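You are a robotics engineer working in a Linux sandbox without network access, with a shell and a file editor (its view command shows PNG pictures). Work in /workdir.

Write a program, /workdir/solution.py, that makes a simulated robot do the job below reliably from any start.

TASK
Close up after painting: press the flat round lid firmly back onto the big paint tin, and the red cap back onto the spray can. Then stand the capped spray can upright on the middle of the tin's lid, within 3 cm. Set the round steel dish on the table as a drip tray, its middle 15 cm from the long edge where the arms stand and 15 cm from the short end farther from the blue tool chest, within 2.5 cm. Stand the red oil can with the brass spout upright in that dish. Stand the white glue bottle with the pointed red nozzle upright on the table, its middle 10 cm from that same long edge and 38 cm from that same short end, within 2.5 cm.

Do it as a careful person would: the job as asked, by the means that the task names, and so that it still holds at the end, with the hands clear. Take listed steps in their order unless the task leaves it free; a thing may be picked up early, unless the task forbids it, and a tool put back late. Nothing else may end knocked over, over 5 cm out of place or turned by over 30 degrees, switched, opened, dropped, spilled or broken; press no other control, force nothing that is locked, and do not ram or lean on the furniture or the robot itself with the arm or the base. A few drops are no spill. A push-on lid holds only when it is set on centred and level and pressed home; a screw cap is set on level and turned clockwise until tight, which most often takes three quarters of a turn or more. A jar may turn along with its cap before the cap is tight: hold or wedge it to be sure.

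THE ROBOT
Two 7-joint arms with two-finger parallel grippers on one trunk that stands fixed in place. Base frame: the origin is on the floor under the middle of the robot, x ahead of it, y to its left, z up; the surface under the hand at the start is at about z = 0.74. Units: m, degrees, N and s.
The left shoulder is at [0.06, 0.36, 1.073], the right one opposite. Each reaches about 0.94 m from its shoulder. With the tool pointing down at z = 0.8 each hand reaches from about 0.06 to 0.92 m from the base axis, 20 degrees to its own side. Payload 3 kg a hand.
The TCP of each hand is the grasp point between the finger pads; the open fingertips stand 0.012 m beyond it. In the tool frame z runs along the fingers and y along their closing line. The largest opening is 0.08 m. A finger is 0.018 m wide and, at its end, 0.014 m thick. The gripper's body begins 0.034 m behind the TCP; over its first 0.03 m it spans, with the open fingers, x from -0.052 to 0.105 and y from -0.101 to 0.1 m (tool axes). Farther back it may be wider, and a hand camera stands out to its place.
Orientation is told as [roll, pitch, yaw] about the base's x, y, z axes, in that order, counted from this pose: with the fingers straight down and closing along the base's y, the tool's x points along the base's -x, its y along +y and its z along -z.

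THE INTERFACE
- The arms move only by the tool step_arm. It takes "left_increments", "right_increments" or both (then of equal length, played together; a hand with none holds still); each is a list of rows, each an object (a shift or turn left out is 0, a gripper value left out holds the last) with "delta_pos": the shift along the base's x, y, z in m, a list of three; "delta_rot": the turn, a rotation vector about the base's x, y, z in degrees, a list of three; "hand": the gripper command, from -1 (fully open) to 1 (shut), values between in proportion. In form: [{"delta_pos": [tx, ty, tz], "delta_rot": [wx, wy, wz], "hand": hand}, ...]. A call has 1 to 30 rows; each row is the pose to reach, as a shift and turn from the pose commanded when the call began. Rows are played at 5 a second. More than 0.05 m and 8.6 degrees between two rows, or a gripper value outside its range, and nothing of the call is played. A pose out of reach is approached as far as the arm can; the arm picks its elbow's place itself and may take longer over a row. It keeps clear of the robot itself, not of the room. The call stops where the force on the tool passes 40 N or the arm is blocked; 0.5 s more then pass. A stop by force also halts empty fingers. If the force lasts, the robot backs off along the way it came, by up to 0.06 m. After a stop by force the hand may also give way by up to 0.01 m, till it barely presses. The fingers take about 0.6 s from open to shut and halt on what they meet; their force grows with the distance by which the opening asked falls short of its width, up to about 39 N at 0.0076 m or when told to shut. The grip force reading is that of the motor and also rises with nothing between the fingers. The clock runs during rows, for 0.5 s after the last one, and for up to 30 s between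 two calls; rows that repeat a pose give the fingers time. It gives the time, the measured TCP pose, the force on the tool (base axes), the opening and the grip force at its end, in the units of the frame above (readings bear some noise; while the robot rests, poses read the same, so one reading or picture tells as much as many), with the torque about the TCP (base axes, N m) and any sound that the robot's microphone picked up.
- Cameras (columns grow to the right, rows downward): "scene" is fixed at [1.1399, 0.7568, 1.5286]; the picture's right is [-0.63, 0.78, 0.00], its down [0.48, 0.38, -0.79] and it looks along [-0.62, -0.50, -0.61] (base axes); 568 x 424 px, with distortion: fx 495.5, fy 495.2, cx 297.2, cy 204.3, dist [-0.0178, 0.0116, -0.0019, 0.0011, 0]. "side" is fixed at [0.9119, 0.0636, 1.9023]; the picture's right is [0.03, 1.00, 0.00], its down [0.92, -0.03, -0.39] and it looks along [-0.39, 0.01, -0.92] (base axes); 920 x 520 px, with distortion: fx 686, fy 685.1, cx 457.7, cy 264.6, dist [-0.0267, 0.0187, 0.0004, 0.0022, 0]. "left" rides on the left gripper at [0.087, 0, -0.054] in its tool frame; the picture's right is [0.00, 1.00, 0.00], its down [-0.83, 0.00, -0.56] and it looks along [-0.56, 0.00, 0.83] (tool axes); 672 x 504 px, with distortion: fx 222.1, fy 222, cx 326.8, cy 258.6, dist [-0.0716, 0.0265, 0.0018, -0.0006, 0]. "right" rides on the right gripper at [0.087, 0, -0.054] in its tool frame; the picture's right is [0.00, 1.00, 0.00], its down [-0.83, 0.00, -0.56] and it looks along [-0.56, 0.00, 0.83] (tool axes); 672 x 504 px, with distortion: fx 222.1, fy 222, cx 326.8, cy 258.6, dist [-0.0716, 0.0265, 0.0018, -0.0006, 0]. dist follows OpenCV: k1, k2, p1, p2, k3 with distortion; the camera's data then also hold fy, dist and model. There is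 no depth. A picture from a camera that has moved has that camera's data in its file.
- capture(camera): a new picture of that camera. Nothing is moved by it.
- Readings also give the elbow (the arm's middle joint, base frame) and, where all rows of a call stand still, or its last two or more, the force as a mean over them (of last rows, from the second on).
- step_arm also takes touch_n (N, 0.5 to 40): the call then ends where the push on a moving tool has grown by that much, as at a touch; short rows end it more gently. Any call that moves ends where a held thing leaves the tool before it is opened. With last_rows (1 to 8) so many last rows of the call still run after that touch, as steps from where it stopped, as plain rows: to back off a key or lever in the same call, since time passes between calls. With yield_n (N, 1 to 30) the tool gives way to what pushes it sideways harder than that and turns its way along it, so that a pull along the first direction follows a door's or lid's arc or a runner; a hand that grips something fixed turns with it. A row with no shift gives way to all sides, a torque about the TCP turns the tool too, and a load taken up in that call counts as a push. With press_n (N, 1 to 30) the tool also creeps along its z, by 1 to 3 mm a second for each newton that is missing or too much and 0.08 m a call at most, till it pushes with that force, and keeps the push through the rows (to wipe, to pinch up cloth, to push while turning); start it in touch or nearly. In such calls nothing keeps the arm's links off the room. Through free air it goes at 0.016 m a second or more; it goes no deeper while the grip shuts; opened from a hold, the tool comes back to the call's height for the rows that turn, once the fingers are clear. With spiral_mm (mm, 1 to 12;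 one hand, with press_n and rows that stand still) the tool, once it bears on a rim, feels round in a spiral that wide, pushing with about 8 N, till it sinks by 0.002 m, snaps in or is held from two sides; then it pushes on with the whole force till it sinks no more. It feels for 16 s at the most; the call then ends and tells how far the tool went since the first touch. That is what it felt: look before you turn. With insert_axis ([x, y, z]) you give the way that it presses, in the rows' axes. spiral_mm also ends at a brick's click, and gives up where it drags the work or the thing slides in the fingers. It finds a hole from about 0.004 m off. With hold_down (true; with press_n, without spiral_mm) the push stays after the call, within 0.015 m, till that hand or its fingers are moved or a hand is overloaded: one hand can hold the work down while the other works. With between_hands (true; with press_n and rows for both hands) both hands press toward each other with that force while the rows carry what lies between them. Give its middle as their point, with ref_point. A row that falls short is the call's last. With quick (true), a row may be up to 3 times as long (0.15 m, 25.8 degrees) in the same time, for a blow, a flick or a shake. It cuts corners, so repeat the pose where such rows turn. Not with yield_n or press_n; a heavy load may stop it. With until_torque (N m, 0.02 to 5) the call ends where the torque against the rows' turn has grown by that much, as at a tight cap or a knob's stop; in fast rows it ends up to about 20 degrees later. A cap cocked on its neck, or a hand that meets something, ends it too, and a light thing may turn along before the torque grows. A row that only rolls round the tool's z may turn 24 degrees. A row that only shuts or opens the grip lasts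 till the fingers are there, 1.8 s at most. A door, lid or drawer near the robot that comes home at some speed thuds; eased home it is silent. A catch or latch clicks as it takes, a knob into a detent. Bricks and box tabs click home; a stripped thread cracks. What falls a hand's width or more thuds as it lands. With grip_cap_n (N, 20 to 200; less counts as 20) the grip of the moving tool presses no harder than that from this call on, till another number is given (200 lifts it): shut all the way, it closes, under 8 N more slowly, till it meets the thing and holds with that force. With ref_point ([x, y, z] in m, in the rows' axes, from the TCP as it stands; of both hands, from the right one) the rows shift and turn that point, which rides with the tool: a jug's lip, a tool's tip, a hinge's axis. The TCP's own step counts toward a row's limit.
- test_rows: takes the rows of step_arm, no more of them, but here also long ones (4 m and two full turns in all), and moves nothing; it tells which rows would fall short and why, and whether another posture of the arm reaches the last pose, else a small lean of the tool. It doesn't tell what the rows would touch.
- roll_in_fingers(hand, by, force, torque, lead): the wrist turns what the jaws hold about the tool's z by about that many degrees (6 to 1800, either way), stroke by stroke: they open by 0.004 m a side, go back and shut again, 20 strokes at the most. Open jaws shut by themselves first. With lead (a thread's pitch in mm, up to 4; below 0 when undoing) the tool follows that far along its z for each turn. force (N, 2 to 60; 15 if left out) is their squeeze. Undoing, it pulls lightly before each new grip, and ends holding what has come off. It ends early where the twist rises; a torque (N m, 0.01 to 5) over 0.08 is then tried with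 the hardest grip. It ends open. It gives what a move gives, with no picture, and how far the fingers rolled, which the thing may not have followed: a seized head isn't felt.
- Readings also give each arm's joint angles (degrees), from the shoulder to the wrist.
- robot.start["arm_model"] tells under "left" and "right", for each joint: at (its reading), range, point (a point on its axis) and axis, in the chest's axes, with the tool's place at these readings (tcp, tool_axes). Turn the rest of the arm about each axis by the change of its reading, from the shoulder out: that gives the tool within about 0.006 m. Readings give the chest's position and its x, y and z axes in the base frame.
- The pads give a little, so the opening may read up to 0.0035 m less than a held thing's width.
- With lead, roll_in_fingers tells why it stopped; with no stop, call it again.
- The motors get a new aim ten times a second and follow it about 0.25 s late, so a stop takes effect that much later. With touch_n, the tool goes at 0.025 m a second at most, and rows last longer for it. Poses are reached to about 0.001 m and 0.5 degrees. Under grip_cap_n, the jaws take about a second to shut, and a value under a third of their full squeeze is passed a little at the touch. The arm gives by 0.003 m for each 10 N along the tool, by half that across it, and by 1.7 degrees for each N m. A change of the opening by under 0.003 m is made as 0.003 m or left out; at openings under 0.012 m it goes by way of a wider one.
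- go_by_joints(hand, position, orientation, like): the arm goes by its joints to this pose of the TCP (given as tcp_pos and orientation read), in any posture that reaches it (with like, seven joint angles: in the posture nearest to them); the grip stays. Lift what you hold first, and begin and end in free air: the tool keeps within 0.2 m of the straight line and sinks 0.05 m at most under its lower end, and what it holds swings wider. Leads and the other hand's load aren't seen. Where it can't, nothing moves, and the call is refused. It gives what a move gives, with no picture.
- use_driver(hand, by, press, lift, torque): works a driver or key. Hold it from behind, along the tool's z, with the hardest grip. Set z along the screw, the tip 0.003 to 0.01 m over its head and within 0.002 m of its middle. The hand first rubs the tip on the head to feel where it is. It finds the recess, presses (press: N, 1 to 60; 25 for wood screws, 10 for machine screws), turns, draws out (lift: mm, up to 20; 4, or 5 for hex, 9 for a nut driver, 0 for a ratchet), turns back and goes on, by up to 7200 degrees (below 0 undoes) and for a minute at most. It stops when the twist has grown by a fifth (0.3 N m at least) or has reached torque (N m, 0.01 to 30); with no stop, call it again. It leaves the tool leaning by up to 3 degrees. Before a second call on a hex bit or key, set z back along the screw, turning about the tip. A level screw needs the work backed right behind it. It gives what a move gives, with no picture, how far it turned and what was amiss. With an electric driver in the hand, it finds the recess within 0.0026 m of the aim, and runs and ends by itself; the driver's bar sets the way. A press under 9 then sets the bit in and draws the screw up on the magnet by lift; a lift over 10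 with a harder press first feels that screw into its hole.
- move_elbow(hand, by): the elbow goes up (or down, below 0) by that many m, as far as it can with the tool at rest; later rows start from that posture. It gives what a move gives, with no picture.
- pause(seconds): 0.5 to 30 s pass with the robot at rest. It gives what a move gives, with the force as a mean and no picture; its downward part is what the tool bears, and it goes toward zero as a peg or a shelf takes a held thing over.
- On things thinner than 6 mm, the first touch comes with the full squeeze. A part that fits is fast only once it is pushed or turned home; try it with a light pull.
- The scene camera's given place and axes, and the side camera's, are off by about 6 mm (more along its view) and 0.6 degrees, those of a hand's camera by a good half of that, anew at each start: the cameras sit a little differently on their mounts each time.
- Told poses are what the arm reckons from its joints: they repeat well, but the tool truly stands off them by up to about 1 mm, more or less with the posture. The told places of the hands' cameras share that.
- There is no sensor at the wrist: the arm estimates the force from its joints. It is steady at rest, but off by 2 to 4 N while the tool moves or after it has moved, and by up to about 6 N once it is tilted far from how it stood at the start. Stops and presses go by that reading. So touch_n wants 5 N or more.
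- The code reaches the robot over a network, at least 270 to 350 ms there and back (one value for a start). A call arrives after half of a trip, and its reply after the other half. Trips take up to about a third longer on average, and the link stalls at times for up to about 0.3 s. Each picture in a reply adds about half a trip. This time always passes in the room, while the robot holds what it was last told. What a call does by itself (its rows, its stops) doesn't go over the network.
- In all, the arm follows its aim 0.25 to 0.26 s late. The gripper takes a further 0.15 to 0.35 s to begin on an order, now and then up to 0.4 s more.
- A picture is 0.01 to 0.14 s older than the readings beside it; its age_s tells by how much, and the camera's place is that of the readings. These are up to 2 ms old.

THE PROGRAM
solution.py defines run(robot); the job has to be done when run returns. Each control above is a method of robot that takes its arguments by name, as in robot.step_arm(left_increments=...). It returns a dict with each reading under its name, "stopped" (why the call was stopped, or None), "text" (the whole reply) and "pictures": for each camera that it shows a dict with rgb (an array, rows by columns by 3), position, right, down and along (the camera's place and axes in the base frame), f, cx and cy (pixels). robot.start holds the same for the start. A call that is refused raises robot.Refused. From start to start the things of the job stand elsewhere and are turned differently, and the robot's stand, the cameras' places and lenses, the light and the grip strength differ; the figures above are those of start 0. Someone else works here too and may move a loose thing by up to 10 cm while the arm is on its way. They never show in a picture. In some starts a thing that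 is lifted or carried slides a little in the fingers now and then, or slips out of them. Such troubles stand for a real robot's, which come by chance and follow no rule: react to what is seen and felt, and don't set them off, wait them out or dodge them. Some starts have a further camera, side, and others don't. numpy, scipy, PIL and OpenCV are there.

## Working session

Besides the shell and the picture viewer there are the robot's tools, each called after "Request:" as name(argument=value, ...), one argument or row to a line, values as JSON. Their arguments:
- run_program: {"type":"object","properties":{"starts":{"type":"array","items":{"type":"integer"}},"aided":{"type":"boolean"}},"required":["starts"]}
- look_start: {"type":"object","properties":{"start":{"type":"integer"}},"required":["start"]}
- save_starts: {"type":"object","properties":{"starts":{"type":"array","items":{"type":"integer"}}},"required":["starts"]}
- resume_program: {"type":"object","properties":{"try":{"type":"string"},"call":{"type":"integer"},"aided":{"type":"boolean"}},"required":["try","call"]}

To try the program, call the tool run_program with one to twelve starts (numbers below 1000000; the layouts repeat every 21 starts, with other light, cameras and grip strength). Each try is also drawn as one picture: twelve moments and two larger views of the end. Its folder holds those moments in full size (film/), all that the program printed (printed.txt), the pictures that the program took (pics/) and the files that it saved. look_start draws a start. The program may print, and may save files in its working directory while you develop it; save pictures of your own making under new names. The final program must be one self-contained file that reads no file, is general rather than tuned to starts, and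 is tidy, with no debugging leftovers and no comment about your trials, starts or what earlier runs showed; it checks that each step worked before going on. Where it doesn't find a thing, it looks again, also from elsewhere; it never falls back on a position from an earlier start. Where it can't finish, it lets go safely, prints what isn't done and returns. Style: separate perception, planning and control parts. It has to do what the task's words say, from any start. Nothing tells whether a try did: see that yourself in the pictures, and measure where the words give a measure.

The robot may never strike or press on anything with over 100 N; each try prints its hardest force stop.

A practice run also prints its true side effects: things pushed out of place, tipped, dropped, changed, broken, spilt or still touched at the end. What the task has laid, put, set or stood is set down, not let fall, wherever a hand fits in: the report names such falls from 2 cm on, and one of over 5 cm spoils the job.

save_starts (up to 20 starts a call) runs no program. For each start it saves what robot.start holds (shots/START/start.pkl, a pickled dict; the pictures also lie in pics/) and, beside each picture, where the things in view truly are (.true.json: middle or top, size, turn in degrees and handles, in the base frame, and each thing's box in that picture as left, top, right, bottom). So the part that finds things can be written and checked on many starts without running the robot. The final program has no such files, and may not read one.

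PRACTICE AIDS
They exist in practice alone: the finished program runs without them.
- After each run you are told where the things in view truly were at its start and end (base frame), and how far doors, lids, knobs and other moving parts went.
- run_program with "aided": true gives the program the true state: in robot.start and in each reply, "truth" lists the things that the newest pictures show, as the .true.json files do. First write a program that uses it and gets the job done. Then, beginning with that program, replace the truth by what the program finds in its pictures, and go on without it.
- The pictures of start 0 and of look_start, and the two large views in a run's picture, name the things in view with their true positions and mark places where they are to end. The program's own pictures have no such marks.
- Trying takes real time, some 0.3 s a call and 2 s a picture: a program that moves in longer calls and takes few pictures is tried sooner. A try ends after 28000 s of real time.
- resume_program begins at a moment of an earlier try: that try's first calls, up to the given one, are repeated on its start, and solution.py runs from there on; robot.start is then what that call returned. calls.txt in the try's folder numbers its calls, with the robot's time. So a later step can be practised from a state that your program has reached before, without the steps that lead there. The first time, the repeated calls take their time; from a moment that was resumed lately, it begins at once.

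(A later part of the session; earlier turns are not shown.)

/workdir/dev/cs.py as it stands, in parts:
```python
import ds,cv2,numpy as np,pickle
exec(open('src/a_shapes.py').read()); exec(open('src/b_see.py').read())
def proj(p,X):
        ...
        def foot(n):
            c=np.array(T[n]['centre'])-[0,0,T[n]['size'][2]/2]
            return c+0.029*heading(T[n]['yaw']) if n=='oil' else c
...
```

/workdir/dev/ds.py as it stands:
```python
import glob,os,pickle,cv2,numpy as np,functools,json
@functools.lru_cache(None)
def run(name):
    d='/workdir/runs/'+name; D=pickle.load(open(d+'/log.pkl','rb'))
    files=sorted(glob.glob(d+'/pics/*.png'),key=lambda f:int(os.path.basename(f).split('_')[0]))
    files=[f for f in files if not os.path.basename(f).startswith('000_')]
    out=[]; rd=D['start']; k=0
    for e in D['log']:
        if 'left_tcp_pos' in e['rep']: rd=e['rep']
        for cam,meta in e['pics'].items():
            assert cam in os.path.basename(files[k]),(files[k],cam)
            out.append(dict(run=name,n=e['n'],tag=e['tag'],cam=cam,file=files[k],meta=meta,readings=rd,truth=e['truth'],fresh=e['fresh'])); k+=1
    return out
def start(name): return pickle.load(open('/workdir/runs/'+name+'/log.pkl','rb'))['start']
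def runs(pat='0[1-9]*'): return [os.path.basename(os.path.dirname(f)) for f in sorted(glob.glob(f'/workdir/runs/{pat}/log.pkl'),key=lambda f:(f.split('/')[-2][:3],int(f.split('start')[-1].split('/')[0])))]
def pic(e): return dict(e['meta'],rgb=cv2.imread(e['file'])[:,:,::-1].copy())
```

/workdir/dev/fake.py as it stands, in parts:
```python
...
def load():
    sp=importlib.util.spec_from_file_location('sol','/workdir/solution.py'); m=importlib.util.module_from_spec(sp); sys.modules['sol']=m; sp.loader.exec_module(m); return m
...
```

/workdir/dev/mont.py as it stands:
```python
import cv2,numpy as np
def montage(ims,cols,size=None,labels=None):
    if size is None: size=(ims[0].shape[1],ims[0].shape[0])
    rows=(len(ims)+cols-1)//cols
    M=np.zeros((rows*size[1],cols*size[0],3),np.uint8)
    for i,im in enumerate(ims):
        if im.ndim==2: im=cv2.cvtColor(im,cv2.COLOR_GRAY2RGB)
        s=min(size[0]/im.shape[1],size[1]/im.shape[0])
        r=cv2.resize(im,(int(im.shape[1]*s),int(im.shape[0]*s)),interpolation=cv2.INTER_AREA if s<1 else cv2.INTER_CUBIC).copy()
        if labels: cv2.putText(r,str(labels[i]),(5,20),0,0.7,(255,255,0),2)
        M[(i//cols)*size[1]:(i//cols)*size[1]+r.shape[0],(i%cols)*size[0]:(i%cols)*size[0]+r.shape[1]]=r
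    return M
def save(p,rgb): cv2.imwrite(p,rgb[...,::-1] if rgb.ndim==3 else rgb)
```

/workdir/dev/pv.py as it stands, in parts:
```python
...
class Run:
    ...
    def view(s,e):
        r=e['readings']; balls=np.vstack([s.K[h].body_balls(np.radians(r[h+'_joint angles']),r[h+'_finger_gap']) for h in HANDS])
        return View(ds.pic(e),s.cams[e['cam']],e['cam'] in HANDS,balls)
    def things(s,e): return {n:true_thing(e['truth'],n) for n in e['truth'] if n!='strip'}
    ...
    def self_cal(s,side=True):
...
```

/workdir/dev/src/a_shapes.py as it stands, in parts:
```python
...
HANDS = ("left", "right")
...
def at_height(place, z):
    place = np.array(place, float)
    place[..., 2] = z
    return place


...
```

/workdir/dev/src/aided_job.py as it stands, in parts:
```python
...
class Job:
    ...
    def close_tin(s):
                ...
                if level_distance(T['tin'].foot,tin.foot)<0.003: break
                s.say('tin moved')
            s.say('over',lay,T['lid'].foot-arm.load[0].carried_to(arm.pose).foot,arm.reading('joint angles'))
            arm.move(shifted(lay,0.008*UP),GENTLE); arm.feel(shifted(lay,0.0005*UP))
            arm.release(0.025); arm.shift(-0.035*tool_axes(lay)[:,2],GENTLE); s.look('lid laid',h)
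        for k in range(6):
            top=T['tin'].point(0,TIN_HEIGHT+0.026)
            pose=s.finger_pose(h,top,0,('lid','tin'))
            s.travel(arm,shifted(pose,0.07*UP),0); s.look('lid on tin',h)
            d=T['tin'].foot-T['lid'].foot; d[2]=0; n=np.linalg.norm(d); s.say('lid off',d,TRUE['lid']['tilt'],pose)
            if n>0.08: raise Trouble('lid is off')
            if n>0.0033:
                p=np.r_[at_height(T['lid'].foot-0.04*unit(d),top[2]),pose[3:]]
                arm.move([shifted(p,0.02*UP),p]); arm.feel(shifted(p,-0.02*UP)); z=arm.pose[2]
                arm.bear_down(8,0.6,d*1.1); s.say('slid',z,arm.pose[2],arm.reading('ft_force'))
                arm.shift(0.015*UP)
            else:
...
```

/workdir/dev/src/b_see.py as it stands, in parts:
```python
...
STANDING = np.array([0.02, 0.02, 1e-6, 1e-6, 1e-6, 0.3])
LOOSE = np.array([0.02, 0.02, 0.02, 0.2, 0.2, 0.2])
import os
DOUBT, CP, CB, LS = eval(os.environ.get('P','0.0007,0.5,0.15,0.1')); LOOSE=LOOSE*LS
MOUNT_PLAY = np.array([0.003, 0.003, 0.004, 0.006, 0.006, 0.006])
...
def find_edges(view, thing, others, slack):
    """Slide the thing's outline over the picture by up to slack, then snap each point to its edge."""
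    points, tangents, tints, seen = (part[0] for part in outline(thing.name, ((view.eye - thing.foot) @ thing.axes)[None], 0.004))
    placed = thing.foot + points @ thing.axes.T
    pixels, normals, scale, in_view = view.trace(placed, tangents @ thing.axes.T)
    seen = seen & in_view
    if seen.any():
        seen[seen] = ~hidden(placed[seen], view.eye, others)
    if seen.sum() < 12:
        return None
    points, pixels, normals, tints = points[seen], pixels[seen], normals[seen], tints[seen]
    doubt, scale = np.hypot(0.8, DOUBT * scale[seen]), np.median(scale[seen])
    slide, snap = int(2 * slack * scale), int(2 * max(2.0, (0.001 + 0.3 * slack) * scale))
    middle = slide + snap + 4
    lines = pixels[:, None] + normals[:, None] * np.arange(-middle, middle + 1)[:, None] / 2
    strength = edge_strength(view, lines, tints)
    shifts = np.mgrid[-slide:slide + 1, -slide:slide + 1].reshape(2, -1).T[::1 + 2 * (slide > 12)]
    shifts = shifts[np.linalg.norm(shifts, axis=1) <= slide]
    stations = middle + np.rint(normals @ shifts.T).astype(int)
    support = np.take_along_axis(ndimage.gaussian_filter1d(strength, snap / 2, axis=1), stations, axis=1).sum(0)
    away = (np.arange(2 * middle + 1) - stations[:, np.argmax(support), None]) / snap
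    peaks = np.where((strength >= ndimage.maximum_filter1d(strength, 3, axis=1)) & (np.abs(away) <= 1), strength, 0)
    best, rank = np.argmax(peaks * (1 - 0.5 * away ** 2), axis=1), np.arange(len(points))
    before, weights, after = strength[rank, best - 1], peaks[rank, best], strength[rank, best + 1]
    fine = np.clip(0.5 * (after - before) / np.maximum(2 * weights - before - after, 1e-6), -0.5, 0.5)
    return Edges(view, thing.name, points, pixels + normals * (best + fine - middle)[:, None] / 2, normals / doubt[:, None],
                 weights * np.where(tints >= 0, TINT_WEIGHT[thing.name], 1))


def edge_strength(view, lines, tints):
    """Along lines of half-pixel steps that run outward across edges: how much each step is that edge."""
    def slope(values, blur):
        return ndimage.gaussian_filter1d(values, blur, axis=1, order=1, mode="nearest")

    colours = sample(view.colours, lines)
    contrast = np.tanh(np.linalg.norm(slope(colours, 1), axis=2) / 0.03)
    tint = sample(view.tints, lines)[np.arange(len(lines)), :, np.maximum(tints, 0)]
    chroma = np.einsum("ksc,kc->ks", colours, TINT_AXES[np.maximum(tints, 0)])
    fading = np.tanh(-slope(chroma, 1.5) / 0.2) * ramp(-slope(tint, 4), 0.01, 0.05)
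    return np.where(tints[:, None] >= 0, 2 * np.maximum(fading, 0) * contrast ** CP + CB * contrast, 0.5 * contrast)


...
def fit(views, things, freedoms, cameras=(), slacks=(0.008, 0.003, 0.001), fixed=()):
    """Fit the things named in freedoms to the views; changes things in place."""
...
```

```bash
cd /workdir/dev; python3 - <<'E'
s=open('src/b_see.py').read()
s=s.replace("2 * np.maximum(fading, 0) * contrast ** CP + CB * contrast, 0.5 * contrast)","2 * np.maximum(fading, 0), 0.5 * contrast)")
s=s.replace("LOOSE = np.array([0.02, 0.02, 0.02, 0.2, 0.2, 0.2])\nimport os\nDOUBT, CP, CB, LS = eval(os.environ.get('P','0.0007,0.5,0.15,0.1')); LOOSE=LOOSE*LS","LOOSE = np.array([0.002, 0.002, 0.002, 0.02, 0.02, 0.02])")
s=s.replace("DOUBT * scale","0.0007 * scale")
open('src/b_see.py','w').write(s)
E
cat > s8.py <<'E'
from pv import *
A=[]
for rn in ds.runs('01[01]*'):
    R=Run(rn).self_cal()
    es=[e for e in R.E if e['tag']=='lid on tin'][:2]; row=[]
    for e in es:
        T=R.things(e); th=dict(T); th['lid']=replace(T['lid'],foot=at_height(T['lid'].foot,0.897)); fit([R.view(e)],th,{'lid':STANDING})
        row+=[*(1000*(th['lid'].foot-T['lid'].foot-R.found['tin'].foot+T['tin'].foot)[:2])]
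        fit([R.view(e)],th,{'lid':LOOSE})
        row+=[*(1000*(th['lid'].foot-T['lid'].foot-R.found['tin'].foot+T['tin'].foot)[:2]),1000*(th['lid'].foot[2]-0.897),th['lid'].tilt,e['truth']['lid']['tilt']]
    A.append(row)
np.set_printoptions(precision=1,floatmode='fixed'); A=np.array(A); print(A); print(A.mean(0)); print(A.std(0))
E
export OMP_NUM_THREADS=1 OPENBLAS_NUM_THREADS=1; time python3 s8.py
```

```text
[[ 1.6  0.3  2.5  0.5 -1.9  3.1  7.0 -0.4 -0.0  1.6  0.2 -2.7  0.3  0.0]
 [ 1.6  1.5  2.6  1.8 -2.1  3.5  6.0 -0.4  1.4  1.1  1.4 -2.1  0.3  0.0]
 [ 0.9  0.4  1.4  0.5 -0.9  0.7  0.0 -0.5  0.8  0.3  0.9 -1.4  0.2  0.0]
 [ 1.7  0.1  2.1  0.2 -0.7  0.6  0.0 -0.1 -0.9  1.0 -0.8 -1.7  0.2  0.0]
 [-1.0  0.9 -0.6  0.8 -0.8  3.1  6.0 -1.8  0.4 -1.1  0.3 -1.2  0.6  0.0]
 [ 0.2  0.7  0.7  0.8 -1.4  3.4  6.0 -1.3  0.5 -0.2  0.7 -2.0  0.3  0.0]
 [-0.2 -1.0 -0.6 -1.1  0.6  0.4  0.0 -1.2 -0.7 -0.4 -0.7 -1.0  0.3  0.0]
 [-0.8  2.7  0.7  1.9 -2.1  2.2  8.0 -0.3  0.4  1.2  0.3 -2.3  0.2  0.0]
 [-0.9  0.1 -1.0  0.1  0.0  0.8  0.0 -2.4  0.1 -1.3  0.1 -1.4  0.6  0.0]
 [ 1.1  1.3  1.6  1.5 -1.6  2.5  8.0  0.7  0.5  2.0  0.5 -2.3  0.4  0.0]
 [ 1.1  1.0  1.5  1.1 -1.3  3.7  6.0 -0.3  1.0  0.1  0.9 -0.7  0.5  0.0]
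 [-0.2 -0.2  0.3 -0.0 -1.4  3.5  6.0 -0.4 -0.9  0.0 -0.8 -0.7  0.2  0.0]
 [ 0.5  1.1  1.2  1.3 -1.8  3.1  7.0 -1.0  0.3  0.2  0.5 -2.1  0.4  0.0]
 [ 1.6  1.0  2.1  1.2 -1.8  3.4  6.0  0.1  1.1  1.5  1.1 -2.1  0.2  0.0]
 [ 0.9  0.8  1.6  0.8 -1.4  3.6  6.0 -0.1 -0.1  0.8  0.1 -1.7  0.4  0.0]]
[ 0.5  0.7  1.1  0.8 -1.2  2.5  4.8 -0.6  0.3  0.5  0.3 -1.7  0.3  0.0]
[0.9 0.8 1.1 0.8 0.7 1.2 3.0 0.8 0.7 0.9 0.7 0.6 0.1 0.0]
real	0m6.668s
user	0m6.325s
sys	0m0.336s
```

```bash
cd /workdir/dev; cat > s9.py <<'E'
from pv import *
np.set_printoptions(precision=0,floatmode='fixed')
for i in range(21):
    d=pickle.load(open(f'/workdir/shots/{i}/start.pkl','rb'))
    print(i,*[f"{np.round(d[h+'_tcp_pos'],2).tolist()} {np.round(d[h+'_orientation']).astype(int).tolist()} {np.round(d[h+'_joint angles'][:3]).astype(int).tolist()}" for h in HANDS])
for rn in ds.runs('01[01]*'):
    L=pickle.load(open(f'/workdir/runs/{rn}/log.pkl','rb'))['log']
    for h in HANDS:
        J=np.array([e['rep'][h+'_joint angles'] for e in L if 'left_tcp_pos' in e['rep']])
        print(rn[4:],h[0],'j3',J[::max(1,len(J)//9),2].round().astype(int).tolist(),'max',int(np.abs(J[:,2]).max()),end=' | ')
    print()
E
python3 s9.py
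```

```text
0 [0.6, 0.34, 1.15] [0, 0, 0] [1, -3, 1] [0.49, -0.16, 1.08] [0, 0, 0] [16, -13, 8]
1 [0.52, 0.28, 1.12] [0, 0, 0] [4, -17, 6] [0.63, -0.2, 1.05] [0, 0, 0] [10, 8, 5]
2 [0.39, 0.35, 1.1] [0, 0, 0] [2, -41, 0] [0.67, -0.09, 1.16] [0, 0, 0] [21, 20, 4]
3 [0.55, 0.32, 1.08] [0, 0, 0] [0, -9, 4] [0.54, -0.16, 1.06] [0, 0, 0] [18, -4, 5]
4 [0.3, 0.71, 1.08] [0, 0, 0] [-55, -23, 0] [0.64, -0.08, 1.12] [0, 0, 0] [21, 15, 6]
5 [0.35, 0.66, 1.08] [0, 0, 0] [-45, -23, 0] [0.52, -0.22, 1.08] [0, 0, 0] [10, -12, 7]
6 [0.49, 0.39, 1.14] [0, 0, 0] [0, -23, -3] [0.41, -0.05, 1.1] [0, 0, 0] [33, -16, 8]
7 [0.62, 0.27, 1.16] [0, 0, 0] [5, 0, 5] [0.58, -0.2, 1.07] [0, 0, 0] [13, -1, 4]
8 [0.53, 0.36, 1.09] [0, 0, 0] [0, -14, -1] [0.59, -0.16, 1.09] [0, 0, 0] [16, 3, 4]
9 [0.34, 0.67, 1.05] [0, 0, 0] [-48, -21, 0] [0.53, -0.12, 1.05] [0, 0, 0] [22, -2, 5]
10 [0.3, 0.7, 1.06] [0, 0, 0] [-54, -22, 0] [0.61, -0.18, 1.15] [0, 0, 0] [14, 3, 5]
11 [0.57, 0.35, 1.1] [0, 0, 0] [1, -8, 0] [0.58, -0.1, 1.07] [0, 0, 0] [21, 6, 5]
12 [0.59, 0.35, 1.11] [0, 0, 0] [1, -5, 0] [0.52, -0.21, 1.06] [0, 0, 0] [12, -9, 6]
13 [0.44, 0.28, 1.08] [0, 0, 0] [5, -29, 6] [0.54, -0.1, 1.06] [0, 0, 0] [15, 1, 14]
14 [0.46, 0.31, 1.13] [0, 0, 0] [3, -27, 4] [0.61, -0.17, 1.09] [0, 0, 0] [14, 4, 5]
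15 [0.51, 0.18, 1.14] [0, 0, 0] [14, -13, 7] [0.57, -0.19, 1.11] [0, 0, 0] [14, -3, 5]
16 [0.61, 0.3, 1.08] [0, 0, 0] [2, 0, 4] [0.49, -0.19, 1.11] [0, 0, 0] [11, -16, 10]
17 [0.48, 0.38, 1.08] [0, 0, 0] [-4, -22, 2] [0.61, -0.1, 1.15] [0, 0, 0] [20, 8, 5]
18 [0.53, 0.31, 1.06] [0, 0, 0] [1, -12, 5] [0.55, -0.15, 1.15] [0, 0, 0] [18, -5, 5]
19 [0.56, 0.25, 1.11] [0, 0, 0] [6, -7, 6] [0.53, -0.14, 1.14] [0, 0, 0] [19, -7, 6]
20 [0.56, 0.31, 1.12] [0, 0, 0] [2, -9, 3] [0.59, -0.11, 1.14] [0, 0, 0] [21, 5, 4]
start1 l j3 [7, 23, 5, 4, 3, 2, 2, 18, -14, -45] max 45 | start1 r j3 [2, -36, -36, -36, -36, -36, -36, -36, -17, -25] max 36 | 
start2 l j3 [6, 9, 40, 15, 12, 33, 18, -2, -2, 67] max 124 | start2 r j3 [-4, -40, -40, -40, -40, -40, -40, -38, -45, -47] max 47 | 
start3 l j3 [8, 10, 41, 18, 15, -3, 25, 4, 4, 58] max 126 | start3 r j3 [-4, -40, -40, -40, -40, -14, -36, -15, -11, -32] max 39 | 
start4 l j3 [45, 109, 33, 19, 17, 48, 36, 13, 13, 13] max 137 | start4 r j3 [-3, -39, -39, -39, -39, -39, -39, -36, -58, 0] max 67 | 
start5 l j3 [37, 39, 64, 28, 10, 10, 50, 28, 28, 28] max 121 | start5 r j3 [1, -37, -37, -37, -3, -33, -33, -18, 16, 130] max 130 | 
start6 l j3 [6, 10, 21, 15, 15, 43, 26, 3, 3, 8] max 125 | start6 r j3 [-12, -44, -44, -44, -44, -44, -44, -126, -89, -51] max 132 | 
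start7 l j3 [6, 2, 44, 0, -17, 17, 7, 7, 7, -51] max 50 | start7 r j3 [-1, -38, -38, -38, -6, -32, -14, 2, 0, -21] max 37 | 
start8 l j3 [7, 10, 23, 8, 7, 30, -11, -11, -11, -11] max 38 | start8 r j3 [-2, -39, -39, -39, -39, -38, -24, -62, -29, -16] max 69 | 
start9 l j3 [38, 20, 15, 14, 11, -5, 8, 6, 32] max 66 | start9 r j3 [-6, -41, -41, -41, -41, -41, -41, -41, -40] max 72 | 
start10 l j3 [43, 36, 70, 38, 27, 57, 26, 26, 132, 126] max 138 | start10 r j3 [-1, -38, -38, -38, -38, -38, -37, -34, -45, -122] max 128 | 
start11 l j3 [6, 15, 42, 26, 21, 40, 2, 2, 2, 73] max 126 | start11 r j3 [-4, -40, -40, -40, -40, -40, -126, -93, -19, -31] max 137 | 
start12 l j3 [6, 15, 24, 12, 12, -8, 39, 4, 4, 6] max 44 | start12 r j3 [-1, -38, -38, -38, -38, -18, -36, -38, -28, -43] max 54 | 
start13 l j3 [7, 9, 20, 19, 19, 22, 13, -7, -7, 37] max 125 | start13 r j3 [2, -36, -36, -36, -36, -36, -36, -31, -40, -41] max 40 | 
start14 l j3 [7, 22, 19, 17, 15, 14, 10, 9, 7, -26] max 41 | start14 r j3 [-1, -38, -38, -38, -38, -38, -38, -38, -38, 14] max 44 | 
start15 l j3 [2, 17, 15, 12, 10, 10, 9, 7, 4, -30] max 42 | start15 r j3 [-1, -38, -38, -38, -38, -38, -38, -38, -38, 84] max 130 | 
```

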